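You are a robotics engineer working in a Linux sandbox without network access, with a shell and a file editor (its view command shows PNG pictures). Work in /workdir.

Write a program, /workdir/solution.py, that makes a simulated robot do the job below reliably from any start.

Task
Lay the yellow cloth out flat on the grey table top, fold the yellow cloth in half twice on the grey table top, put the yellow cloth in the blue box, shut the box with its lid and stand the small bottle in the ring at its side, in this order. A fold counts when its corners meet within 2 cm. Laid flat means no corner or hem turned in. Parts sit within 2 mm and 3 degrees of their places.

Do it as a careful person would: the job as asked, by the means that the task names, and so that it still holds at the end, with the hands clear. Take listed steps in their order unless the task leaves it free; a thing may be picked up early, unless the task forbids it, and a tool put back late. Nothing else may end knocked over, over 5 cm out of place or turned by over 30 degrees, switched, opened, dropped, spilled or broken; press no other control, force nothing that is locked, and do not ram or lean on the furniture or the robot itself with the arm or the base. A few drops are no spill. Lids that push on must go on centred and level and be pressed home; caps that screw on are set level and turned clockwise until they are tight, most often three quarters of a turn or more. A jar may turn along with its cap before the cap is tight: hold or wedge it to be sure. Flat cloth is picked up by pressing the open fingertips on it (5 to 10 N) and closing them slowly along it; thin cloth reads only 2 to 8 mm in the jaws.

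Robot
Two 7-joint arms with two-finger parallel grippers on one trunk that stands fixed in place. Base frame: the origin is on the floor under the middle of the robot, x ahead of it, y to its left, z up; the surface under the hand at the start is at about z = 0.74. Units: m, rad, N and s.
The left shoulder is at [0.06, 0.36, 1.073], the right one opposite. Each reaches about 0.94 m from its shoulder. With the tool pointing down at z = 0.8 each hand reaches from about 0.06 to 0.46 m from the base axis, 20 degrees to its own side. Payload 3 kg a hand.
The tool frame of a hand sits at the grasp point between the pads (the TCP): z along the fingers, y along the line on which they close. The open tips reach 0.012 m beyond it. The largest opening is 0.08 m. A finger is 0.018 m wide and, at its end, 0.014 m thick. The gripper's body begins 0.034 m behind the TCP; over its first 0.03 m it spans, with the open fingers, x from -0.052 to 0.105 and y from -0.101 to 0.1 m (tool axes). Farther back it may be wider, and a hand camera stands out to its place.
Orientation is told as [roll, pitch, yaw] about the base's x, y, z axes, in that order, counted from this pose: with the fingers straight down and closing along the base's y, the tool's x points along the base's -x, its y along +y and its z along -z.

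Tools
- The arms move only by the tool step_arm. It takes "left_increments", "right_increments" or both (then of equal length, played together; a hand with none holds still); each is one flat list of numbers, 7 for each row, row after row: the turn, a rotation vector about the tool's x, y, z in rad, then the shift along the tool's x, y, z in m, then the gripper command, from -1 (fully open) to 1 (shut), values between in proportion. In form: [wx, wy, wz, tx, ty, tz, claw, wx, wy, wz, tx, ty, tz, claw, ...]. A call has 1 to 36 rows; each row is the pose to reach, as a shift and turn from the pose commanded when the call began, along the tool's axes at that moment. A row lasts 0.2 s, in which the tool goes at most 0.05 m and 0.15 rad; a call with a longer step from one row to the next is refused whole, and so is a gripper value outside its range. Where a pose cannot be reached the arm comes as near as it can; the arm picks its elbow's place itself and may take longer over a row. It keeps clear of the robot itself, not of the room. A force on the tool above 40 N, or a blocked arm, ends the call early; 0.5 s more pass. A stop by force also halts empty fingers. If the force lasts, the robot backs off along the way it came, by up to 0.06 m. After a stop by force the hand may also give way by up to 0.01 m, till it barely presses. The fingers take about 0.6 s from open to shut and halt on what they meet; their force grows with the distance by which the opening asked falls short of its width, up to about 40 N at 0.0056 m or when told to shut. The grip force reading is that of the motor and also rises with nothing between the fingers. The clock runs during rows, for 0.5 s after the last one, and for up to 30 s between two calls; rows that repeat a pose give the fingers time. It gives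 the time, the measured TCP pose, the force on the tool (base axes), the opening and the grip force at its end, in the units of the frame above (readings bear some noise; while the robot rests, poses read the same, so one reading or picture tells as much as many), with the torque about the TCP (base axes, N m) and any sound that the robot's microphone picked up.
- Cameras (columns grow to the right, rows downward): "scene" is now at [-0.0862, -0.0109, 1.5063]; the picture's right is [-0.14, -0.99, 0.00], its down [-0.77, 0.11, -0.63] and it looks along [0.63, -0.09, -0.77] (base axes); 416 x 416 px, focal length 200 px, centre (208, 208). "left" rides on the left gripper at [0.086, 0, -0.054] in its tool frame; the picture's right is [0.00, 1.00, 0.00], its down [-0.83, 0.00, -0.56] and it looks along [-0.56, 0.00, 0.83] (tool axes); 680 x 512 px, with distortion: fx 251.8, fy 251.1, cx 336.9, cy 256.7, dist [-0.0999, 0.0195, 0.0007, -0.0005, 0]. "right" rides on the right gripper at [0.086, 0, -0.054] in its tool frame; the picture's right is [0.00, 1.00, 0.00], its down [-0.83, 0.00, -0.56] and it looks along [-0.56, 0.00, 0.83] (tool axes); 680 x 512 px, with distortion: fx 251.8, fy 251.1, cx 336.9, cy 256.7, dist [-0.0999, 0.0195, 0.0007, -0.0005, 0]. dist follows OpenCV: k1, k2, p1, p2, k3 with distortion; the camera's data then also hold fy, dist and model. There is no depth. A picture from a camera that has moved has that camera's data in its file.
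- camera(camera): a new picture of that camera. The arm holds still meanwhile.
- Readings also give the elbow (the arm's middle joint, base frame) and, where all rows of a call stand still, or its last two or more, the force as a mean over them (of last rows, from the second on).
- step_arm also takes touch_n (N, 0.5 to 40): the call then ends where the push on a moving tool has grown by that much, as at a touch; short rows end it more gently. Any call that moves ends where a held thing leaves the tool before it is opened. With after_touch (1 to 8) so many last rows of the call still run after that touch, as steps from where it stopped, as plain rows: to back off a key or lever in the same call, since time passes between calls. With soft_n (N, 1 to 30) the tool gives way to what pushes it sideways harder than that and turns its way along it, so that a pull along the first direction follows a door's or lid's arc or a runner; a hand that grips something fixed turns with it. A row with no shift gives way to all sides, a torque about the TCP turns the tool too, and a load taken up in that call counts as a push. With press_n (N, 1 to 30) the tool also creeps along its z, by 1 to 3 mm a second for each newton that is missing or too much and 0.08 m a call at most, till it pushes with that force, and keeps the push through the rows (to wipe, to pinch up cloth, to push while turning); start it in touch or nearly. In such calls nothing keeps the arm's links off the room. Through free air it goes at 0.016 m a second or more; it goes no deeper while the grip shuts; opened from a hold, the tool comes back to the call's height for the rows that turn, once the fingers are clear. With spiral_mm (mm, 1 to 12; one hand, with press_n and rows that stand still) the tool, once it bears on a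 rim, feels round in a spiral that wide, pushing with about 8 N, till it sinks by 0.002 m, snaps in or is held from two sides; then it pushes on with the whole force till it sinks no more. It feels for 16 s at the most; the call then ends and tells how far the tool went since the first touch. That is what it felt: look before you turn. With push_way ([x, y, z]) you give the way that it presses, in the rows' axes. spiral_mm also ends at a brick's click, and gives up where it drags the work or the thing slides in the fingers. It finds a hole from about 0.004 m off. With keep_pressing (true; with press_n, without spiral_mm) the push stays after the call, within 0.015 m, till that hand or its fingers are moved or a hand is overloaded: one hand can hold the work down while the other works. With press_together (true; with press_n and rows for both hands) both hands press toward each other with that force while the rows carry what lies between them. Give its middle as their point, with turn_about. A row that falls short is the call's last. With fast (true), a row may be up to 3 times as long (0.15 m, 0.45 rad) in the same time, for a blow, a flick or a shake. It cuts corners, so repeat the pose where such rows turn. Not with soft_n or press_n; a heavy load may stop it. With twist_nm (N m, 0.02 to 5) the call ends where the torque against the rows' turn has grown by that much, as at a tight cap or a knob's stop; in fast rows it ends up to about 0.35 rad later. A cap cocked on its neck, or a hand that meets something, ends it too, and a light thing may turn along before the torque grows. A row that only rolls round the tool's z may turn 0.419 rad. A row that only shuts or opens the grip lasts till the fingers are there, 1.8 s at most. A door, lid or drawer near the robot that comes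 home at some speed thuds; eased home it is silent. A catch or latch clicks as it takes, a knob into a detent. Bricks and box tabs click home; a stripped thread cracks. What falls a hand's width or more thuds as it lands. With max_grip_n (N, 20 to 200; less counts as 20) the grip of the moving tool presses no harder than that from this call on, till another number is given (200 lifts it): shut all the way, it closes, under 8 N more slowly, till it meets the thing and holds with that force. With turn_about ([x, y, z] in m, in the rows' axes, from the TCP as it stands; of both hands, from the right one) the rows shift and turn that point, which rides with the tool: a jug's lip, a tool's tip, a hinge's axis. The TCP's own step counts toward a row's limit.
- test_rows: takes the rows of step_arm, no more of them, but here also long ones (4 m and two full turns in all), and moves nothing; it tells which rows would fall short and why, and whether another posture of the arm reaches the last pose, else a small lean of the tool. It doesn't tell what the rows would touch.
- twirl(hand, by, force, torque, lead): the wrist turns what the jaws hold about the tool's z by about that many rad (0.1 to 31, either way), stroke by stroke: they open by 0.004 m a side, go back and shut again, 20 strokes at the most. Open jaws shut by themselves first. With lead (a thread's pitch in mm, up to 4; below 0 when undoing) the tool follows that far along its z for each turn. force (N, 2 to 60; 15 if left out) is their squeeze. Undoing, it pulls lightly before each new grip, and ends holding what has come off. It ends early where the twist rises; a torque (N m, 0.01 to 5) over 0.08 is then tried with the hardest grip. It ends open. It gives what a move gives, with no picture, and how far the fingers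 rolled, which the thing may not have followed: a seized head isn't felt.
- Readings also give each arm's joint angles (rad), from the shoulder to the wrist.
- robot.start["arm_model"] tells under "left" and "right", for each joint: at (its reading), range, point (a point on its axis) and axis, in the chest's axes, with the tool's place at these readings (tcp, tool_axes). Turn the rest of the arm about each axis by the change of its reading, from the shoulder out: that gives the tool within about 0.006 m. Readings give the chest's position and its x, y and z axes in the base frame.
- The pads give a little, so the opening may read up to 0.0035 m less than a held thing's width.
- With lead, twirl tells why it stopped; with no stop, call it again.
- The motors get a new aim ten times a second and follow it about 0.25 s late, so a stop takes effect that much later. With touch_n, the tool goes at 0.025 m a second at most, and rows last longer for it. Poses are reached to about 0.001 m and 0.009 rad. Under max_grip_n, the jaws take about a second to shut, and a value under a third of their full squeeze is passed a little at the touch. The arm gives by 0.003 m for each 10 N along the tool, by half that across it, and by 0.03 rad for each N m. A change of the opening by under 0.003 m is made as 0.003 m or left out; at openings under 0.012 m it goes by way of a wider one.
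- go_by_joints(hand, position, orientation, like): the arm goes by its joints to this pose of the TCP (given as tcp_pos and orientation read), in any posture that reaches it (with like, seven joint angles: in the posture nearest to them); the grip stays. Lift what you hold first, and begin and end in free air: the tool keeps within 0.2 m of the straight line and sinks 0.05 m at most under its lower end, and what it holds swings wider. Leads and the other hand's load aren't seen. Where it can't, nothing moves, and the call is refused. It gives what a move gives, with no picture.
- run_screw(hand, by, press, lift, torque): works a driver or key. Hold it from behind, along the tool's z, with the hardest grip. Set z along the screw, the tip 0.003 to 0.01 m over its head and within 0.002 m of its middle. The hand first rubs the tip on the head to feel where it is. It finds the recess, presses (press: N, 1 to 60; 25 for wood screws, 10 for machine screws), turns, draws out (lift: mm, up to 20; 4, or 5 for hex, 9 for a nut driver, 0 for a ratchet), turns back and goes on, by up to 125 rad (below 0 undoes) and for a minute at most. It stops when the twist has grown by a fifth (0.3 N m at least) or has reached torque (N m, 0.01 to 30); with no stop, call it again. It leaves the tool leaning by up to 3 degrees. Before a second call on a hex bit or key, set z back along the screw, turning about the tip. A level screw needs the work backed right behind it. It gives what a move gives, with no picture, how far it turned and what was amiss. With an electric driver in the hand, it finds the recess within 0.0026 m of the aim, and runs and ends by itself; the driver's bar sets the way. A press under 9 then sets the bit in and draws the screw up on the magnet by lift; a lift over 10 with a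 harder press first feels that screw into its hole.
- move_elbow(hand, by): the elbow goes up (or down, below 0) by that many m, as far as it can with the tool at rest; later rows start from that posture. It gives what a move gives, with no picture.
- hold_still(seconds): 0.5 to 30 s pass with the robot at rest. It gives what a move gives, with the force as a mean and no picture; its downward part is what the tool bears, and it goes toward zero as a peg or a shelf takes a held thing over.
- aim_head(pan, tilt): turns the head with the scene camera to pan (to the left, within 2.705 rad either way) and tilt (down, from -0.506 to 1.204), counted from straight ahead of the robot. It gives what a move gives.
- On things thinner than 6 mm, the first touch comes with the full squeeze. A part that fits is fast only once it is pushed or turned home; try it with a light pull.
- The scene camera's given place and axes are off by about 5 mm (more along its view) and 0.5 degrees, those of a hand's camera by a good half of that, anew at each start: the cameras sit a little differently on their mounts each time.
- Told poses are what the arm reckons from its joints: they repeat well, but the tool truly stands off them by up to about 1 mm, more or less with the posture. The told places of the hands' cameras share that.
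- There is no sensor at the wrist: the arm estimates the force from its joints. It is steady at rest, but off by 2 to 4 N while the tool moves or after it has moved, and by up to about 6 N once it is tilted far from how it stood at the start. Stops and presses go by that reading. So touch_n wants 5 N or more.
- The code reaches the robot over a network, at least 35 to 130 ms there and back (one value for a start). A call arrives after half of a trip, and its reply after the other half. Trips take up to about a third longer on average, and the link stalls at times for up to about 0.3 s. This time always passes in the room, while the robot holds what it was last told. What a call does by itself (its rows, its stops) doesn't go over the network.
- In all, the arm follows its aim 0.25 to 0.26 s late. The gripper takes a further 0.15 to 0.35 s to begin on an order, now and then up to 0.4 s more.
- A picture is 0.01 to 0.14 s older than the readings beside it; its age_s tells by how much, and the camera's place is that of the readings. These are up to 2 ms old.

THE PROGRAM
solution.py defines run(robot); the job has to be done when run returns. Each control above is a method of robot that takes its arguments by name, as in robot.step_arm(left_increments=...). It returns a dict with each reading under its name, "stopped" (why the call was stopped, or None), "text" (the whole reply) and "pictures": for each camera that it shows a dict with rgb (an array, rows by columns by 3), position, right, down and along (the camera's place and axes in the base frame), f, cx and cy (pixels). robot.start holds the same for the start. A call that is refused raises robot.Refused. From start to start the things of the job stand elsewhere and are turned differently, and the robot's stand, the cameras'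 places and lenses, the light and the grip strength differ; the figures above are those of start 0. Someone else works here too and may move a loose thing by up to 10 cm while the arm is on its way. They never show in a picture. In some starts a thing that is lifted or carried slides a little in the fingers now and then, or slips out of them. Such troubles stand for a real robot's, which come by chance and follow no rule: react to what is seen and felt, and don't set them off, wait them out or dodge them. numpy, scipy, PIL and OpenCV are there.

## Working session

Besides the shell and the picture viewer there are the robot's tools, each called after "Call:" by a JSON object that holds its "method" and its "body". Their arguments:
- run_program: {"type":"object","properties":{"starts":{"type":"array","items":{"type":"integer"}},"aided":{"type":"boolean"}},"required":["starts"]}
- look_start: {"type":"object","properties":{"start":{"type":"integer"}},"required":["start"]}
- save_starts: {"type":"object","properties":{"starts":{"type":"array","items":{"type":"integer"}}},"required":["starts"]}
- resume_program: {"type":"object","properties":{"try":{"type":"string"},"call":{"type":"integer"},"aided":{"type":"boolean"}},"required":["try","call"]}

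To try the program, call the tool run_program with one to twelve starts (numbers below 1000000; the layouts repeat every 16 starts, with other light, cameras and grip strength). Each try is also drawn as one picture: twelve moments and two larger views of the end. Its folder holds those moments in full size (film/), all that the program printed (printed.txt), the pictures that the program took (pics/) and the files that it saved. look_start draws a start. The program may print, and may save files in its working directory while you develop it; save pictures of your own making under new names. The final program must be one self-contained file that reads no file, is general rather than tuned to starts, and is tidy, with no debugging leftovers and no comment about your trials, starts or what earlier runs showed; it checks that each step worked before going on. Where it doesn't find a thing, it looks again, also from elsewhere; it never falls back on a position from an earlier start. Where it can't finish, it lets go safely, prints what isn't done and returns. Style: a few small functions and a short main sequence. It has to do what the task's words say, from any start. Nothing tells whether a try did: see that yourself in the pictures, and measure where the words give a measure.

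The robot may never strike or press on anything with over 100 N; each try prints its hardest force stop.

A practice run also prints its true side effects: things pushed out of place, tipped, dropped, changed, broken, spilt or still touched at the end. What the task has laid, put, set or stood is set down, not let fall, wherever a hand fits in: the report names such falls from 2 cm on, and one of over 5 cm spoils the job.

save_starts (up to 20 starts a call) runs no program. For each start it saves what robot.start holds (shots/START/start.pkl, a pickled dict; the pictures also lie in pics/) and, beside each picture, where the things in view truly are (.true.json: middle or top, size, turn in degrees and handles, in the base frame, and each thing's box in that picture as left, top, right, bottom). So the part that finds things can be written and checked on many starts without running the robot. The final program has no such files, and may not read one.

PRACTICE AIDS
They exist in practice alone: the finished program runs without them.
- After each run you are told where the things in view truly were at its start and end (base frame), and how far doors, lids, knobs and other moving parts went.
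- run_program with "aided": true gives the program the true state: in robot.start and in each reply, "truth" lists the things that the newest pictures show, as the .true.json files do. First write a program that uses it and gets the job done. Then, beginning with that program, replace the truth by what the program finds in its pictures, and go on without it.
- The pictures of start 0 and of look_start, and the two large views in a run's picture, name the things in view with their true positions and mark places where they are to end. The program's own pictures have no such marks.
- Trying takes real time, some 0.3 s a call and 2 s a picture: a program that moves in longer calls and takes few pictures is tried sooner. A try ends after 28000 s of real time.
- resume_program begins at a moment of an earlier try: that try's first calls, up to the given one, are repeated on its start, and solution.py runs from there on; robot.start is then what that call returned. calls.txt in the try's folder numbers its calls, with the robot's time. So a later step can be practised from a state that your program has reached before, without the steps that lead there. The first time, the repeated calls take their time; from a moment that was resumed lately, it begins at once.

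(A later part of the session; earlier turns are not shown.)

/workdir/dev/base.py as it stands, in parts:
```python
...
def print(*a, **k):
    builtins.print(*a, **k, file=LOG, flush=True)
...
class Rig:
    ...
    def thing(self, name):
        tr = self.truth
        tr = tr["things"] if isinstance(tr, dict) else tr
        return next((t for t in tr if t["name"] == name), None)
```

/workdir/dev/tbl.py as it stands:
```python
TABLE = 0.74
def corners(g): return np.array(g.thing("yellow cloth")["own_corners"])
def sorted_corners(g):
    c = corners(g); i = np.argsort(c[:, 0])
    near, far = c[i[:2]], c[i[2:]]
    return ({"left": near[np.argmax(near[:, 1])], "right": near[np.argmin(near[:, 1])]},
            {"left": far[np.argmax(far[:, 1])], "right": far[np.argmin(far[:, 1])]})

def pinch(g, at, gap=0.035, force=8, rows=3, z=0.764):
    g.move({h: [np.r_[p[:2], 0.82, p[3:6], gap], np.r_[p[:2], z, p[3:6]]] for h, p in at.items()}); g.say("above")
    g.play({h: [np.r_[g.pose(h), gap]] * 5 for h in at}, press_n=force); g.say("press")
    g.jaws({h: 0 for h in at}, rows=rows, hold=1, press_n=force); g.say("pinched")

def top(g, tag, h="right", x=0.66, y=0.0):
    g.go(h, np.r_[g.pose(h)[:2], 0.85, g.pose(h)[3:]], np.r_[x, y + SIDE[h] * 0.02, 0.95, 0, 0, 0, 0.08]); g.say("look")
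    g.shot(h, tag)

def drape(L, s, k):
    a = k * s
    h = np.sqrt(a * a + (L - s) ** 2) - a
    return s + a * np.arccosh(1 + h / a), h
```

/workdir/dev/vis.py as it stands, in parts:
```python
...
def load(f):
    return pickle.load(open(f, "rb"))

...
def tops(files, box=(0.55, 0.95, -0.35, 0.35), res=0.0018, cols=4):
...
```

View /tmp/m.png

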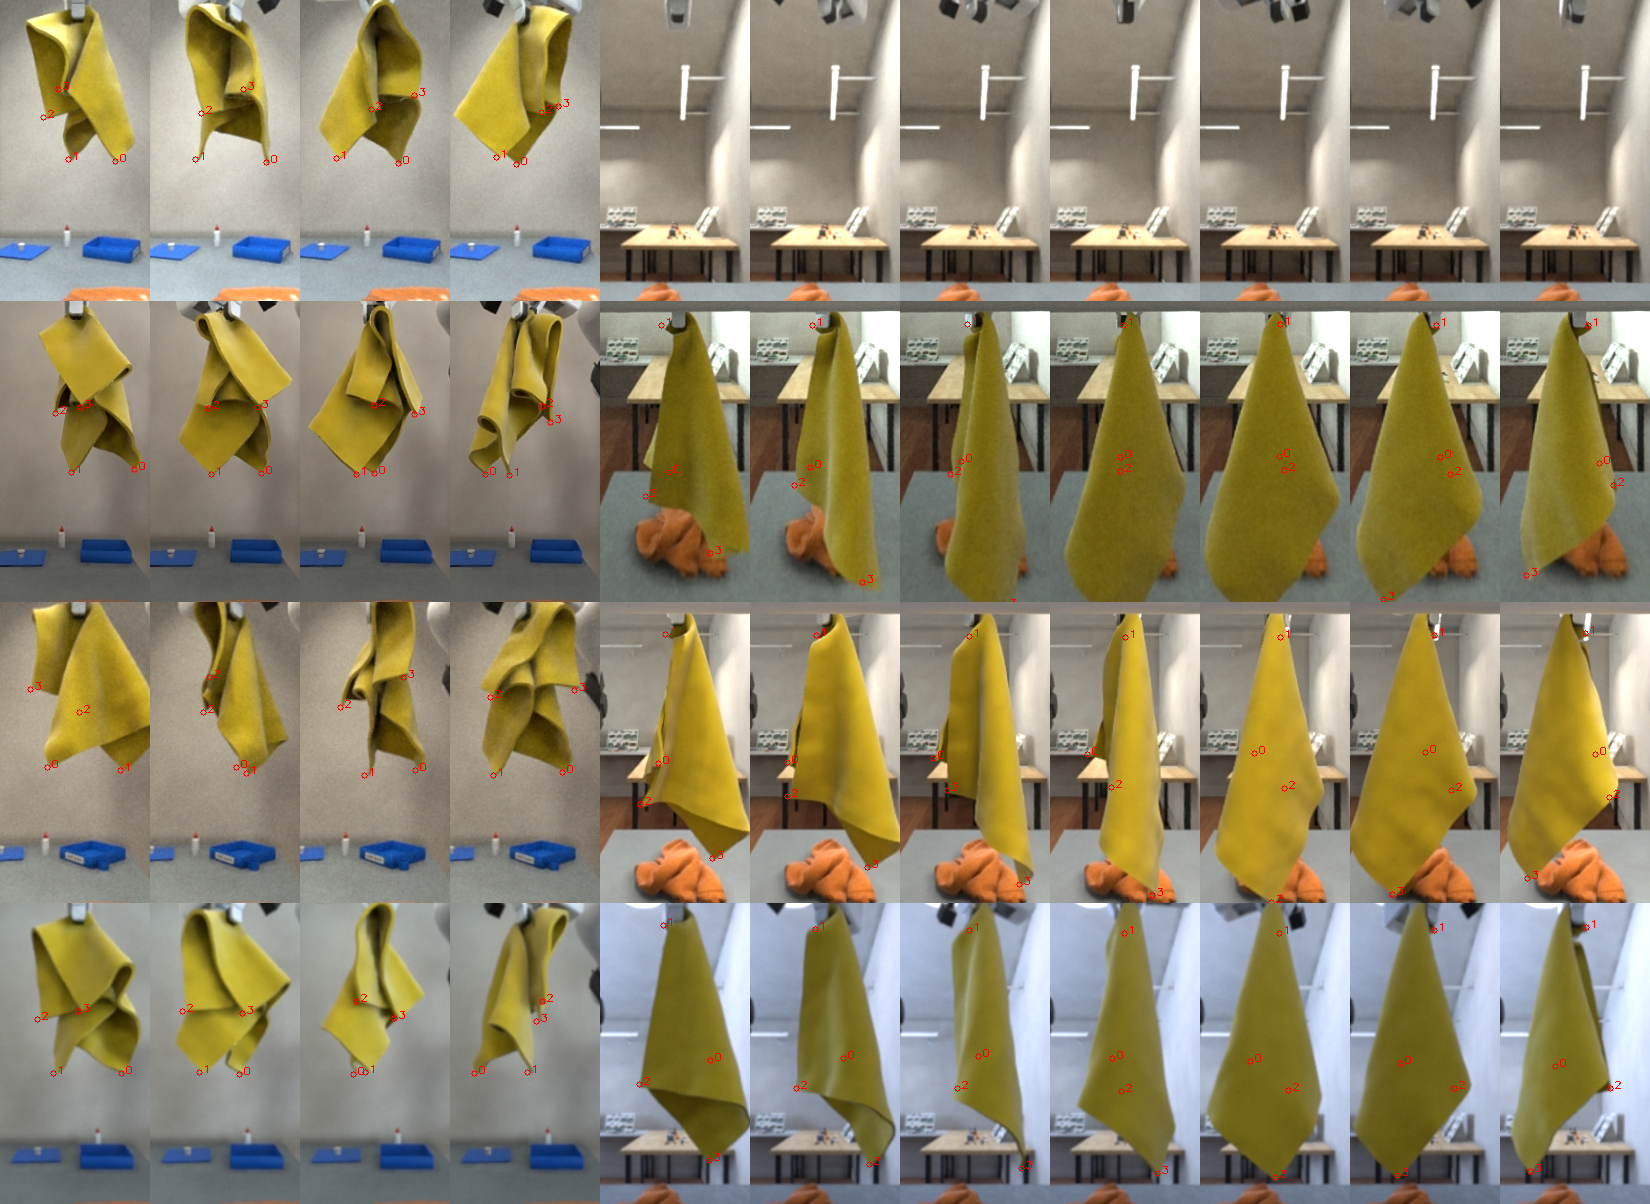

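```bash
cd /workdir/dev; cat e2.py | head -70; ls ../runs/003_start0 ../runs/004_start14 | grep pkl | tr '\n' ' '; python - <<'E'
from vis import *
fs=[f for f in sorted(glob.glob('../runs/003_start*/s*.pkl'))+sorted(glob.glob('../runs/004_start*/s*.pkl'))]
print([f.split('/')[-1] for f in fs][:40])
E
```

```text
import time
def claw_for(w):
    return 1 - w / 0.04

def pinch(g, h, xy, yaw, w=0.04, force=7, n=8):
    R = ori(0, 0, yaw)
    g.move({h: [([*xy, 0.85], R, claw_for(w)), ([*xy, 0.765], R)]}); g.say("above")
    g.go(h, [*xy, 0.745], R, step=0.005, touch_n=5); g.say("touch")
    p, R = g.pose(h)
    g.play({h: [(p, R, c) for c in list(np.linspace(claw_for(w), 1, n)) + [1, 1, 1]]}, press_n=force); g.say("pinched")

def run(robot):
    t = time.time()
    g = Rig(robot)
    g.truth = robot.start["truth"]
    g.go("right", [0.55, -0.41, 1.0], ori(0, .594, 0))
    g.shot("right", "cloth")
    cl = g.thing("yellow cloth")
    c = np.array(cl["own_corners"][2]); m = np.array(cl["centre"])
    d = (m - c)[:2]; d /= np.linalg.norm(d)
    yaw = (np.arctan2(d[1], d[0])) % np.pi - np.pi / 2
    pinch(g, "right", c[:2] + 0.012 * d, yaw, w=0.05)
    g.shot("right", "pinched")
    p, R = g.pose("right")
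    g.go("right", p + [0, 0, 0.05], step=0.02); g.say()
    g.shot("right", "pinched")
    g.move({"right": [([0.55, -0.4, 1.0], R), ([0.55, -0.25, 1.28], ori(0, 0, 0))], "left": [([0.5, 0.15, 1.05], ori(0, -0.4, -0.7)), ([0.55, 0.05, 1.05], ori(0, -0.85, -1.57))]}, hold=5); g.say()
    for yaw in (0, 0.6, 1.2, -0.6, -1.2):
        g.go("right", None, ori(0, 0, yaw), hold=3); g.say()
        g.shot("left", "hang")
        print(g.thing("yellow cloth"))
    g.shot("scene", "hang")
    g.shot("right", "hang")
    print(time.time() - t)
s001_right_cloth.pkl s002_right_pinched.pkl s003_right_pinched.pkl s004_left_hang.pkl s005_left_hang.pkl s006_left_hang.pkl s007_left_hang.pkl s008_left_hang.pkl s009_scene_hang.pkl s010_right_hang.pkl s001_left_lay0.0.pkl s002_left_lay0.8.pkl s003_left_lay1.6.pkl s004_left_lay2.4.pkl s005_left_lay3.1.pkl s006_left_lay-0.8.pkl s007_left_lay-1.6.pkl ['s001_right_cloth.pkl', 's002_right_pinched.pkl', 's003_right_pinched.pkl', 's004_left_hang.pkl', 's005_left_hang.pkl', 's006_left_hang.pkl', 's007_left_hang.pkl', 's008_left_hang.pkl', 's009_scene_hang.pkl', 's010_right_hang.pkl', 's001_right_cloth.pkl', 's002_right_pinched.pkl', 's003_right_pinched.pkl', 's004_left_hang.pkl', 's005_left_hang.pkl', 's006_left_hang.pkl', 's007_left_hang.pkl', 's008_left_hang.pkl', 's009_scene_hang.pkl', 's010_right_hang.pkl', 's001_right_cloth.pkl', 's002_right_pinched.pkl', 's003_right_pinched.pkl', 's004_left_hang.pkl', 's005_left_hang.pkl', 's006_left_hang.pkl', 's007_left_hang.pkl', 's008_left_hang.pkl', 's009_scene_hang.pkl', 's010_right_hang.pkl', 's001_right_cloth.pkl', 's002_right_pinched.pkl', 's003_right_pinched.pkl', 's004_left_hang.pkl', 's005_left_hang.pkl', 's006_left_hang.pkl', 's007_left_hang.pkl', 's008_left_hang.pkl', 's009_scene_hang.pkl', 's010_right_hang.pkl']
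```

```bash
cd /workdir/dev; cat e3.py; python - <<'E'
from vis import *
fs=sorted(glob.glob('../runs/004_start*/s*.pkl'))+sorted(glob.glob('../runs/005_start*/s*right_flat.pkl'))
tops(fs,box=(0.5,0.97,-0.35,0.35),res=0.0018)
E
```

```text
def run(robot):
    g = Rig(robot)
    g.claw["right"] = 1
    P = 0.594
    g.move({"right": [([0.55, -0.3, 1.2], ori(0, 0, 0))], "left": [([0.5, 0.3, 1.05], ori(0, 0, 0))]})
    for yaw in (0, 0.8, 1.57, 2.36, 3.14, -0.8, -1.57):
        R = ori(0, 0, yaw)
        g.move({"right": [([0.6, -0.15, 1.17], R), ([0.68, 0.04, 1.15], R)], "left": [([0.5, 0.4, 1.1], ori(0, 0, 0)), (None, None)]}, hold=3); g.say("up")
        g.move({"right": [([0.70, -0.02, 1.06], R), ([0.70, -0.28, 0.80], R), ([0.70, -0.33, 0.77], R)]}, step=0.025); g.say("laid")
        g.go("left", [0.70, 0.02, 1.0], ori(0, 0.2, -1.2)); g.say()
        g.shot("left", "lay%.1f" % yaw)
        g.move({"right": [([0.70, -0.2, 1.0], R), ([0.65, -0.15, 1.17], R)], "left": [([0.5, 0.4, 1.1], ori(0, 0, 0)), (None, None)]}); g.say("up")
```

View /tmp/m.png

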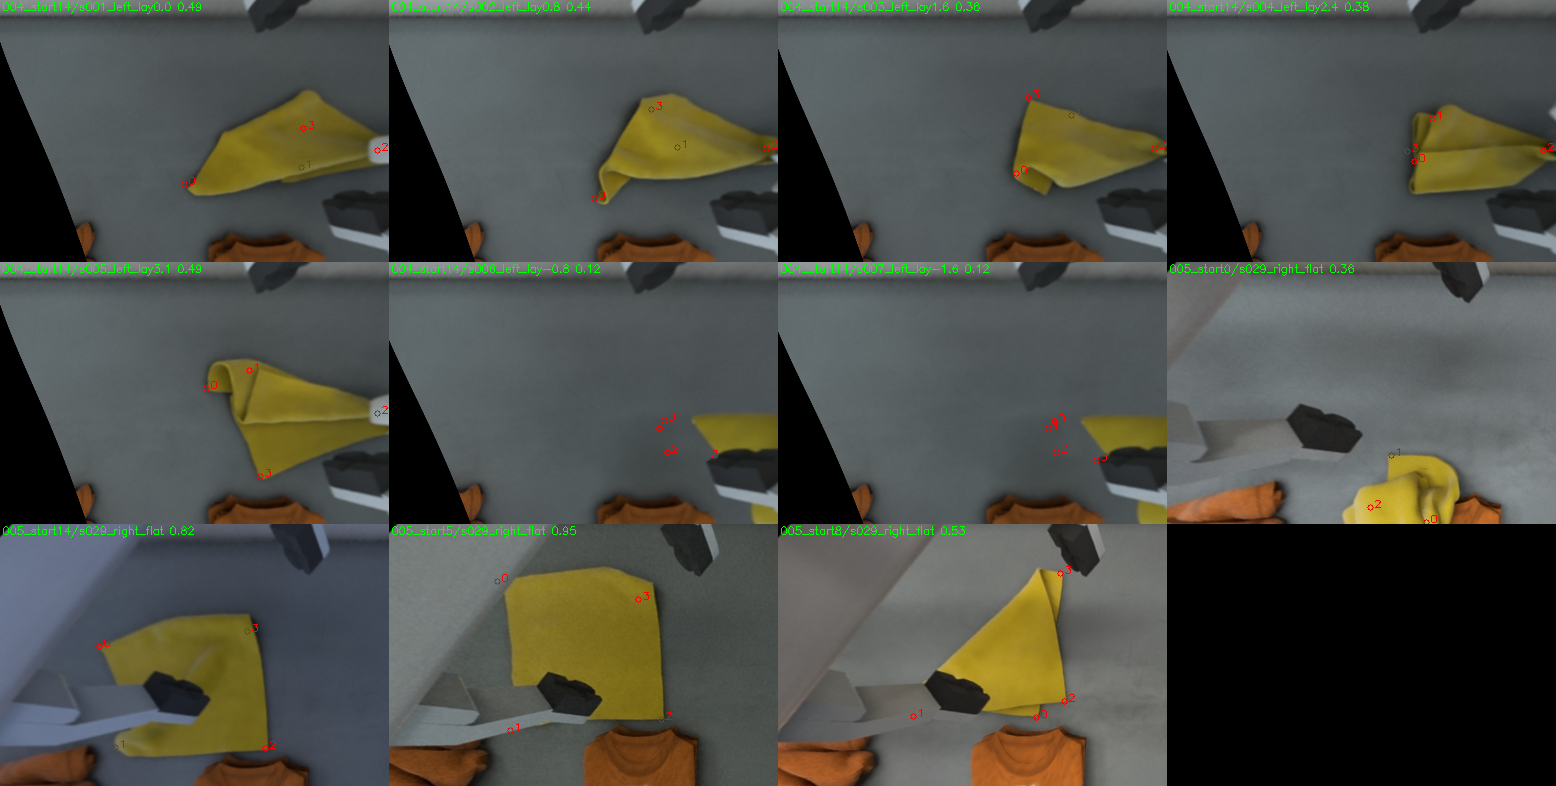

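```bash
cd /workdir; python - <<'E'
import json,pickle,numpy as np
for s in range(16):
    t=json.load(open(f'shots/{s}/pics/000_scene.true.json'))['things']
    d={x['name']:x for x in t}
    st=pickle.load(open(f'shots/{s}/start.pkl','rb'))
    f=lambda n:(d[n]['centre'][:2],d[n].get('yaw')) if n in d else None
    cb=d.get('cloth box',{})
    print(s,'T',d['grey table top']['top'][:2],'box',cb.get('top'),cb.get('yaw'),'lid',f('blue lid'),'bot',f('small bottle'),'cl',f('yellow cloth')[0],'R',np.round(st['right_tcp_pos'],2),'L',np.round(st['left_tcp_pos'],2), st['head pan, tilt'])
E
```

```text
0 T [0.597, -0.203] box [0.375, -0.664, 0.744] -115.0 lid ([0.745, -0.683], -16.0) bot ([0.562, -0.783], 96.0) cl [0.488, -0.413] R [ 0.39 -0.52  1.07] L [ 0.48 -0.05  1.03] [-0.14, 0.887]
1 T [0.597, -0.153] box [0.382, -0.667, 0.744] -94.0 lid ([0.738, -0.51], 63.0) bot ([0.55, -0.825], -90.0) cl [0.488, -0.363] R [ 0.39 -0.58  1.07] L [ 0.41 -0.04  1.07] [-0.127, 0.969]
2 T [0.647, -0.153] box [0.423, -0.613, 0.744] -88.0 lid ([0.817, -0.675], 21.0) bot ([0.567, -0.757], 131.0) cl [0.575, -0.395] R [ 0.42 -0.49  1.07] L [ 0.48 -0.06  0.99] [-0.072, 0.726]
3 T [0.647, -0.153] box [0.438, -0.69, 0.744] 82.0 lid ([0.754, -0.641], -69.0) bot ([0.646, -0.792], -4.0) cl [0.538, -0.363] R [ 0.19 -0.76  1.07] L [ 0.48 -0.08  1.07] [-0.068, 0.946]
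4 T [0.597, -0.153] box [0.375, -0.588, 0.744] -82.0 lid ([0.612, -0.602], 88.0) bot ([0.464, -0.783], -41.0) cl [0.488, -0.363] R [ 0.36 -0.49  1.06] L [ 0.53 -0.01  1.02] [-0.086, 0.887]
5 T [0.647, -0.153] box [0.404, -0.668, 0.744] -94.0 lid ([0.726, -0.623], 92.0) bot ([0.581, -0.8], 46.0) cl [0.549, -0.379] R [ 0.19 -0.76  0.98] L [ 0.54 -0.03  1.  ] [-0.105, 0.883]
6 T [0.647, -0.153] box [0.421, -0.675, 0.744] -91.0 lid ([0.723, -0.606], 79.0) bot ([0.581, -0.799], -104.0) cl [0.561, -0.359] R [ 0.19 -0.76  1.01] L [ 0.54 -0.01  1.05] [-0.082, 0.956]
7 T [0.597, -0.203] box [0.365, -0.699, 0.744] -85.0 lid ([0.641, -0.644], -12.0) bot ([0.575, -0.817], 84.0) cl [0.542, -0.427] R [ 0.07 -0.78  1.02] L [ 0.48 -0.04  1.  ] [-0.129, 1.016]
8 T [0.647, -0.153] box [0.462, -0.658, 0.744] 132.0 lid ([0.833, -0.705], -79.0) bot ([0.651, -0.712], -26.0) cl [0.511, -0.365] R [ 0.19 -0.76  1.  ] L [ 0.54 -0.03  1.07] [-0.003, 0.864]
9 T [0.597, -0.153] box [0.392, -0.692, 0.744] -88.0 lid ([0.755, -0.495], -115.0) bot ([0.655, -0.713], -141.0) cl [0.488, -0.363] R [ 0.19 -0.76  1.06] L [ 0.41 -0.06  1.08] [-0.077, 1.037]
10 T [0.647, -0.153] box [0.41, -0.735, 0.744] -97.0 lid ([0.773, -0.619], 19.0) bot ([0.559, -0.732], 6.0) cl [0.596, -0.358] R [ 0.36 -0.5   1.07] L [ 0.48 -0.08  0.99] [-0.094, 0.869]
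11 T [0.597, -0.153] box [0.373, -0.67, 0.744] -90.0 lid ([0.637, -0.72], -139.0) bot ([0.359, -0.841], -95.0) cl [0.515, -0.414] R [ 0.07 -0.78  0.99] L [ 0.48 -0.06  0.99] [-0.155, 1.035]
12 T [0.647, -0.153] box [0.484, -0.71, 0.744] -89.0 lid ([0.754, -0.56], -27.0) bot ([0.685, -0.728], -130.0) cl [0.563, -0.373] R [ 0.37 -0.56  1.07] L [ 0.48 -0.07  1.  ] [-0.059, 0.857]
13 T [0.597, -0.153] box [0.417, -0.704, 0.744] -89.0 lid ([0.752, -0.613], 141.0) bot ([0.625, -0.805], 152.0) cl [0.457, -0.388] R [ 0.19 -0.76  1.05] L [ 0.41 -0.06  1.06] [-0.065, 0.929]
14 T [0.597, -0.153] box [0.42, -0.621, 0.744] -91.0 lid ([0.683, -0.688], 95.0) bot ([0.43, -0.821], 77.0) cl [0.523, -0.395] R [ 0.19 -0.76  1.  ] L [ 0.48 -0.07  1.  ] [-0.094, 0.836]
15 T [0.647, -0.153] box [0.426, -0.775, 0.744] -179.0 lid ([0.643, -0.574], -90.0) bot ([0.693, -0.749], 85.0) cl [0.52, -0.421] R [ 0.47 -0.5   1.04] L [ 0.48 -0.04  1.03] [-0.119, 0.737]
```

```bash
mkdir -p /workdir/dev/old /workdir/src; cd /workdir/dev; mv e?.py base.py tbl.py old/ 
cat > /workdir/src/a_core.py <<'E'
"""Lay the yellow cloth flat, fold it twice, box it, shut the box and stand the bottle in the ring.

A pose is [x, y, z, yaw, lean about x, lean about y], with the jaws' gap as an optional seventh number.
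"""
import cv2
import numpy as np
from scipy.optimize import least_squares
from scipy.spatial.transform import Rotation

PI = np.pi
SIDE = {"left": 1, "right": -1}
OTHER = {"left": "right", "right": "left"}
DOWN = np.diag([-1.0, 1.0, -1.0])
TABLE = 0.74


class Failed(Exception):
    """A step did not work out."""


# ---------------------------------------------------------------- geometry

def wrap(angle, period=2 * PI):
    return (angle + period / 2) % period - period / 2


def unit(angle):
    return np.array([np.cos(angle), np.sin(angle)])


def bearing(vector):
    return np.arctan2(vector[1], vector[0])


def norm(vectors):
    return np.linalg.norm(vectors, axis=-1)


def axes(pose):
    lean, yaw = Rotation.from_rotvec([pose[4], pose[5], 0]), Rotation.from_euler("z", pose[3])
    return (lean * yaw).as_matrix() @ DOWN


def outward(hand, xy):
    """The level vector from a hand's shoulder to a point."""
    return np.asarray(xy[:2]) - [0.06, 0.36 * SIDE[hand]]


def lean_needed(hand, xy, z):
    """How far the tool has to tilt away from the shoulder to reach a point."""
    t = np.linspace(0, 1, 51)
    wrist = np.hypot(norm(outward(hand, xy)) - 0.21 * np.sin(t) - 0.088 * np.cos(t),
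                     z - 1.073 + 0.21 * np.cos(t) - 0.088 * np.sin(t))
    return t[np.argmin(np.maximum(wrist, 0.705))]


def aim(hand, xy, z, yaw, gap=None, lean=None, toward=None):
    """The pose at a point, its fingers tilted toward a bearing (by default as the reach demands)."""
    lean = lean_needed(hand, xy, z) if lean is None else lean
    toward = bearing(outward(hand, xy)) if toward is None else toward
    return np.r_[xy[:2], z, yaw, lean * unit(toward - PI / 2), [] if gap is None else gap]


def raised(pose, height):
    return np.r_[pose[:2], pose[2] + height, pose[3:]]


# ---------------------------------------------------------------- the arms

class Rig:
    def __init__(self, robot):
        self.robot = robot
        self.state = dict(robot.start)
        self.gap = {h: 0.0 if self.state[h + "_grip_force"] > 3 else self.width(h) for h in SIDE}
        self.mount = np.zeros(6)

    def width(self, hand):
        return self.state[hand + "_grip_width"]

    def pose(self, hand):
        turn = Rotation.from_euler("xyz", self.state[hand + "_orientation"])
        up = turn.apply([0, 0, 1])
        lean = np.array([-up[1], up[0], 0]) / np.sinc(np.arccos(min(up[2], 1)) / PI)
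        yaw = (Rotation.from_rotvec(-lean) * turn).as_rotvec()[2]
        place = self.state[hand + "_tcp_pos"]
        near = bearing(outward(hand, place)) + SIDE[hand] * self.state[hand + "_joint angles"][6]
        return np.r_[place, near + wrap(yaw - near), lean[:2]]

    def rows(self, hand, path):
        here = self.pose(hand)
        back = axes(here).T
        return [float(v) for p in path for v in
                (*Rotation.from_matrix(back @ axes(p)).as_rotvec(), *(back @ (p[:3] - here[:3])), 1 - p[6] / 0.04)]

    def play(self, paths, **options):
        """Play rows of poses with gaps; returns why the arm stopped early, if it did."""
        count = len(next(iter(paths.values())))
        for part in np.array_split(np.arange(count), -(-count // 36)):
            rows = {h + "_increments": self.rows(h, [path[i] for i in part]) for h, path in paths.items()}
            self.state.update(self.robot.step_arm(**rows, **options))
            self.gap.update({h: path[part[-1]][6] for h, path in paths.items()})
            if self.state["stopped"]:
                return self.state["stopped"]
        return None

    def move(self, goals, step=0.04, hold=0, **options):
        """Move each hand in straight legs through its list of poses, the hands in step."""
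        at = {h: np.r_[self.pose(h), self.gap[h]] for h in goals}
        paths = {h: [] for h in goals}
        for leg in zip(*goals.values()):
            to = {h: np.r_[p, at[h][len(p):]] for h, p in zip(goals, leg)}
            count = max(max(norm((to[h] - at[h])[:3]) / step, norm((to[h] - at[h])[3:6]) / 0.125) for h in goals)
            for h in goals:
                paths[h] += list(np.linspace(at[h], to[h], int(count) + 2)[1:])
            at = to
        return self.play({h: path + path[-1:] * hold for h, path in paths.items()}, **options)

    def go(self, hand, *poses, **options):
        return self.move({hand: poses}, **options)

    def jaws(self, hands, gap, rows=1, hold=3, **options):
        steps = {h: [*np.linspace(self.gap[h], gap, rows + 1)[1:], *[gap] * hold] for h in hands}
        return self.play({h: [np.r_[self.pose(h), g] for g in steps[h]] for h in hands}, **options)

    def elbow_up(self, hand):
        self.state.update(self.robot.move_elbow(hand=hand, by=0.2))

    def picture(self, camera):
        pic = self.robot.camera(camera=camera)["pictures"][camera]
        return {**pic, **{key: np.array(pic[key], float) for key in ("position", "right", "down", "along")}}
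E
cat > /workdir/src/z_debug.py <<'E'


# ---- DEBUG
import pickle, builtins, sys, time
LOG = open("log.txt", "w")
def log(*a):
    builtins.print(*a, file=LOG, flush=True)
np.set_printoptions(precision=4, suppress=True, linewidth=220)
def _caller():
    f = sys._getframe(2); names = []
    while f and len(names) < 4:
        n = f.f_code.co_name
        if n not in ("move", "go", "play", "jaws", "_play", "<lambda>", "<listcomp>", "<dictcomp>", "picture", "_picture") : names.append(n)
        if n == "run": break
        f = f.f_back
    return names
_init0, _play0 = Rig.__init__, Rig.play
def _init(self, robot):
    _init0(self, robot); self.n = 0; self.truth = robot.start.get("truth"); self.calls = 0
def _thing(self, name):
    tr = self.truth
    if not tr: return None
    tr = tr["things"] if isinstance(tr, dict) else tr
    return next((t for t in tr if t["name"] == name), None)
def _play(self, paths, **kw):
    r = _play0(self, paths, **kw)
    s = self.state
    out = []
    for h, w in paths.items():
        err = norm(self.pose(h)[:3] - w[-1][:3])
        out.append(f"{h[0].upper()} {self.pose(h).round(3)} F={s[h+'_contact_force']} w={s[h+'_grip_width']} gf={s[h+'_grip_force']}" + (f" SHORT {err:.3f}" if err > 0.012 and not r else ""))
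    snd = [l for l in s["text"].split("\n") if "sound" in l.lower() or "heard" in l.lower()]
    log("t=%.1f" % s["clock"], _caller()[0], *out, "STOP " + r[:90] if r else "", *snd)
    return r
def _picture(self, camera, tag=None):
    r = self.robot.camera(camera=camera)
    pic = r["pictures"][camera]
    pic = {**pic, **{key: np.array(pic[key], float) for key in ("position", "right", "down", "along")}}
    self.n += 1
    tag = tag or "-".join(_caller()[:2][::-1])
    self.truth = r.get("truth")
    pickle.dump(dict(pic=pic, truth=self.truth, pose={h: self.pose(h) for h in SIDE}, mount=self.mount, state={k: v for k, v in self.state.items() if k not in ("pictures", "arm_model")}), open(f"s{self.n:03d}_{camera}_{tag}.pkl", "wb"))
    t = self.thing("yellow cloth")
    log("  shot", self.n, camera, tag, *([t["own_corners"], t["lies_open"]] if t else []))
    return pic
Rig.__init__, Rig.play, Rig.picture, Rig.thing = _init, _play, _picture, _thing
E
cat > /workdir/dev/e8.py <<'E'

def nadir(xy, z, yaw, pitch=0.55):
    """Pose that has the camera at a point, looking nearly straight down."""
    pose = aim("right", [0, 0], 0, yaw, 0.08, pitch, yaw + PI)
    pose[:3] = np.r_[xy[:2], z] - axes(pose) @ [0.086, 0, -0.054]
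    return pose

def run(robot):
    g = Rig(robot); h = "right"
    g.move({"right": [nadir([0.5, -0.55], 1.2, 0, 0.3)], "left": [aim("left", [0.62, 0.15], 1.1, 0, 0.08)]})
    log(g.state["right_joint angles"]); g.elbow_up(h); log(g.state["right_joint angles"], g.state["clock"])
    g.picture("left", "survey"); g.picture("right", "survey")
    box, lid, bot = g.thing("cloth box"), g.thing("blue lid"), g.thing("small bottle")
    b = np.array(box["top"]); by = np.radians(box["yaw"])
    for yaw, z in ((-0.2, 1.02), (1.2, 0.98), (2.6, 1.02)):
        g.go(h, nadir(b, z, yaw), hold=1); g.picture(h, "box"); log(g.state["right_joint angles"])
    ring = b[:2] + 0.111 * unit(by) + 0.07 * unit(by - PI / 2)
    g.go(h, nadir(ring, 0.97, 2.0, 0.3), hold=1); g.picture(h, "ring")
    l = np.array(lid["centre"]); az = bearing(outward(h, l))
    g.go(h, nadir(l, 1.0, az + PI - 0.2), hold=1); g.picture(h, "lid"); log(g.state["right_joint angles"])
    lid = g.thing("blue lid"); l = np.array(lid["centre"]); ly = np.radians(lid["yaw"])
    yaw = az + PI - 0.6
    grip = aim(h, l, 0.768, yaw, 0.05, lean=max(0.3, lean_needed(h, l, 0.768)), toward=yaw + PI)
    g.go(h, raised(grip, 0.06)); g.picture(h, "prelid")
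    g.go(h, grip, step=0.02); g.jaws([h], 0); g.picture(h, "gotlid")
    g.move({h: [raised(grip[:6], 0.12)], "left": [aim("left", [0.62, 0.0], 0.9, -1.3, lean=0.9, toward=-1.3)]}); g.picture(h, "uplid"); g.picture("left", "under")
    turn = wrap(by - ly, PI / 2)
    if yaw + turn > 2.7: turn -= PI / 2
    put = aim(h, b, 0.768 + 0.045, yaw + turn, lean=norm(grip[4:6]), toward=yaw + turn + PI)
    g.go(h, raised(put, 0.07), raised(put, 0.012), hold=1); g.picture(h, "overbox"); g.picture("left", "overbox")
    g.go(h, raised(put, -0.015), step=0.003, touch_n=6); g.picture(h, "onbox"); log(g.thing("blue lid"), g.thing("cloth box"))
    g.jaws([h], 0.05)
    g.go(h, raised(put, 0.08), nadir(b, 1.0, yaw + turn)); g.picture(h, "shut"); log(g.thing("blue lid"), g.thing("cloth box"))
    p = np.array((g.thing("small bottle") or bot)["centre"])
    yaw = 1.9
    g.go(h, nadir(p, 1.0, yaw), hold=1); g.picture(h, "bottle")
    p = np.array(g.thing("small bottle")["centre"])
    grip = aim(h, p, 0.805, yaw, 0.06, lean=0.45, toward=yaw + PI)
    g.go(h, raised(grip, 0.07)); g.picture(h, "prebottle")
    g.go(h, grip, step=0.02); g.jaws([h], 0); g.picture(h, "gotbottle")
    g.go(h, raised(grip[:6], 0.06)); g.picture(h, "upbottle"); log(g.thing("small bottle"))
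    g.go(h, grip[:6], step=0.02); g.jaws([h], 0.06); g.go(h, raised(grip, 0.1))
E
cd /workdir; cat src/a_core.py src/z_debug.py dev/e8.py > solution.py; python -c "
import solution as s, numpy as np
print(s.nadir([0.5,-0.55],1.2,0,0.3), s.axes(s.nadir([0.5,-0.55],1.2,0,0.594))@[-0.56,0,0.83])
print(s.aim('right',[0.9,-0.36],0.76,0), s.axes(s.aim('right',[0.9,-0.36],0.76,0))[:,2])
"; rm -f log.txt
```

```text
[ 0.5662 -0.55    1.123   0.      0.      0.3     0.08  ] [-0.0005  0.     -1.0012]
[ 0.9  -0.36  0.76  0.    0.   -0.32] [ 0.3146  0.     -0.9492]
```

Call:
{"method": "run_program", "body": {"starts": [0,1,8,11], "aided": true}}

```text
start 0: the program ran to its end; ended at 47 s after 42 calls; force stops 0; side effects: none; picture: runs/009_start0/film.png
truly, at the start (base frame, m): yellow cloth middle [0.488, -0.413, 0.758], its own corners [[0.465, -0.422, 0.743], [0.411, -0.499, 0.762], [0.557, -0.521, 0.744], [0.579, -0.337, 0.743]], 39% lying open; grey table top top [0.597, -0.203, 0.74], turned 90.0 degrees; cloth box top [0.375, -0.664, 0.744], turned -115.0 degrees; blue box middle [0.367, -0.68, 0.762], turned -115.0 degrees; blue lid middle [0.745, -0.683, 0.757], turned -16.0 degrees; small bottle middle [0.562, -0.783, 0.787], turned 96.0 degrees; folded orange t-shirt middle [0.449, -0.165, 0.771], turned -89.0 degrees; folded orange t-shirt middle [0.452, -0.16, 0.75], turned -91.0 degrees; orange t-shirt middle [0.474, 0.234, 0.766], its own corners (two of the hem, then the upper outer ends) [[0.492, 0.227, 0.741], [0.458, 0.285, 0.741], [0.436, 0.321, 0.745], [0.54, 0.161, 0.741]], the middle of its top edge [0.474, 0.349, 0.741], 24% lying open
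truly, at the end (base frame, m): yellow cloth middle [0.488, -0.413, 0.758], its own corners [[0.465, -0.422, 0.743], [0.411, -0.499, 0.762], [0.557, -0.521, 0.744], [0.579, -0.337, 0.743]], 39% lying open; grey table top top [0.597, -0.203, 0.74], turned 90.0 degrees; blue box middle [0.368, -0.68, 0.762], turned -115.0 degrees; blue lid middle [0.376, -0.663, 0.796], turned -26.0 degrees; small bottle middle [0.564, -0.783, 0.787], turned 97.0 degrees; folded orange t-shirt middle [0.449, -0.165, 0.771], turned -89.0 degrees; folded orange t-shirt middle [0.452, -0.16, 0.75], turned -91.0 degrees; orange t-shirt middle [0.474, 0.234, 0.766], its own corners (two of the hem, then the upper outer ends) [[0.492, 0.227, 0.741], [0.458, 0.285, 0.741], [0.436, 0.321, 0.745], [0.54, 0.161, 0.741]], the middle of its top edge [0.474, 0.349, 0.741], 24% lying open

start 1: the program ran to its end; ended at 64 s after 44 calls; force stops 0; side effects: none; picture: runs/009_start1/film.png
truly, at the start (base frame, m): yellow cloth middle [0.488, -0.363, 0.758], its own corners [[0.465, -0.372, 0.743], [0.411, -0.449, 0.762], [0.557, -0.471, 0.744], [0.579, -0.287, 0.743]], 39% lying open; grey table top top [0.597, -0.153, 0.74], turned 90.0 degrees; cloth box top [0.382, -0.667, 0.744], turned -94.0 degrees; blue box middle [0.381, -0.685, 0.762], turned -94.0 degrees; blue lid middle [0.738, -0.51, 0.757], turned 63.0 degrees; small bottle middle [0.55, -0.825, 0.787], turned -90.0 degrees; folded orange t-shirt middle [0.449, -0.115, 0.771], turned -89.0 degrees; folded orange t-shirt middle [0.452, -0.11, 0.75], turned -91.0 degrees
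truly, at the end (base frame, m): yellow cloth middle [0.488, -0.363, 0.758], its own corners [[0.465, -0.372, 0.743], [0.411, -0.449, 0.762], [0.557, -0.471, 0.744], [0.579, -0.287, 0.743]], 39% lying open; grey table top top [0.597, -0.153, 0.74], turned 90.0 degrees; blue box middle [0.381, -0.685, 0.762], turned -94.0 degrees; blue lid middle [0.738, -0.51, 0.757], turned 63.0 degrees; small bottle middle [0.55, -0.825, 0.787], turned -90.0 degrees; orange t-shirt middle [0.474, 0.284, 0.766], its own corners (two of the hem, then the upper outer ends) [[0.492, 0.277, 0.741], [0.458, 0.335, 0.741], [0.436, 0.371, 0.745], [0.54, 0.211, 0.741]], the middle of its top edge [0.474, 0.399, 0.741], 24% lying open; folded orange t-shirt middle [0.449, -0.115, 0.771], turned -89.0 degrees; folded orange t-shirt middle [0.452, -0.11, 0.75], turned -91.0 degrees

start 8: the program ran to its end; ended at 54 s after 42 calls; force stops 0; side effects: none; picture: runs/009_start8/film.png
truly, at the start (base frame, m): yellow cloth middle [0.511, -0.365, 0.758], its own corners [[0.486, -0.365, 0.743], [0.488, -0.493, 0.746], [0.536, -0.462, 0.763], [0.599, -0.304, 0.743]], 37% lying open; grey table top top [0.647, -0.153, 0.74], turned 90.0 degrees; cloth box top [0.462, -0.658, 0.744], turned 132.0 degrees; blue box middle [0.45, -0.644, 0.762], turned 132.0 degrees; blue lid middle [0.833, -0.705, 0.757], turned -79.0 degrees; small bottle middle [0.651, -0.712, 0.787], turned -26.0 degrees; folded orange t-shirt middle [0.499, -0.115, 0.771], turned -89.0 degrees; folded orange t-shirt middle [0.502, -0.11, 0.75], turned -91.0 degrees; orange t-shirt middle [0.524, 0.284, 0.766], its own corners (two of the hem, then the upper outer ends) [[0.542, 0.277, 0.741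], [0.508, 0.335, 0.741], [0.486, 0.371, 0.745], [0.59, 0.211, 0.741]], the middle of its top edge [0.524, 0.399, 0.741], 24% lying open
truly, at the end (base frame, m): yellow cloth middle [0.511, -0.365, 0.758], its own corners [[0.486, -0.365, 0.743], [0.488, -0.493, 0.746], [0.536, -0.462, 0.763], [0.599, -0.304, 0.743]], 37% lying open; grey table top top [0.647, -0.153, 0.74], turned 90.0 degrees; cloth box top [0.462, -0.658, 0.744], turned 132.0 degrees; blue box middle [0.449, -0.644, 0.762], turned 132.0 degrees; blue lid middle [0.462, -0.658, 0.796], turned -48.0 degrees; small bottle middle [0.595, -0.744, 0.755], turned -63.0 degrees; folded orange t-shirt middle [0.499, -0.115, 0.771], turned -89.0 degrees; folded orange t-shirt middle [0.502, -0.11, 0.75], turned -91.0 degrees; orange t-shirt middle [0.524, 0.284, 0.766], its own corners (two of the hem, then the upper outer ends) [[0.542, 0.277, 0.741], [0.508, 0.335, 0.741], [0.486, 0.371, 0.745], [0.59, 0.211, 0.741]], the middle of its top edge [0.524, 0.399, 0.741], 24% lying open

start 11: the program ran to its end; ended at 48 s after 42 calls; force stops 4, the hardest at 40 N; side effects: none; picture: runs/009_start11/film.png
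truly, at the start (base frame, m): yellow cloth middle [0.515, -0.414, 0.756], its own corners [[0.49, -0.421, 0.742], [0.518, -0.537, 0.744], [0.591, -0.512, 0.743], [0.595, -0.34, 0.743]], 42% lying open; grey table top top [0.597, -0.153, 0.74], turned 90.0 degrees; cloth box top [0.373, -0.67, 0.744], turned -90.0 degrees; blue box middle [0.373, -0.689, 0.762], turned -90.0 degrees; blue lid middle [0.637, -0.72, 0.757], turned -139.0 degrees; small bottle middle [0.359, -0.841, 0.787], turned -95.0 degrees; folded orange t-shirt middle [0.449, -0.115, 0.771], turned -89.0 degrees; folded orange t-shirt middle [0.452, -0.11, 0.75], turned -91.0 degrees; orange t-shirt middle [0.474, 0.284, 0.766], its own corners (two of the hem, then the upper outer ends) [[0.492, 0.277, 0.741], [0.458, 0.335, 0.741], [0.436, 0.371, 0.745], [0.54, 0.211, 0.741]], the middle of its top edge [0.474, 0.399, 0.741], 24% lying open
truly, at the end (base frame, m): yellow cloth middle [0.515, -0.414, 0.756], its own corners [[0.49, -0.421, 0.742], [0.518, -0.537, 0.744], [0.591, -0.512, 0.743], [0.595, -0.34, 0.743]], 42% lying open; grey table top top [0.597, -0.153, 0.74], turned 90.0 degrees; cloth box top [0.373, -0.67, 0.744], turned -90.0 degrees; blue box middle [0.373, -0.689, 0.762], turned -90.0 degrees; blue lid middle [0.373, -0.67, 0.796], turned 180.0 degrees; small bottle middle [0.359, -0.841, 0.787], turned -95.0 degrees; folded orange t-shirt middle [0.449, -0.115, 0.771], turned -89.0 degrees; folded orange t-shirt middle [0.452, -0.11, 0.75], turned -91.0 degrees; orange t-shirt middle [0.474, 0.284, 0.766], its own corners (two of the hem, then the upper outer ends) [[0.492, 0.277, 0.741], [0.458, 0.335, 0.741], [0.436, 0.371, 0.745], [0.54, 0.211, 0.741]], the middle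 of its top edge [0.474, 0.399, 0.741], 24% lying open
```

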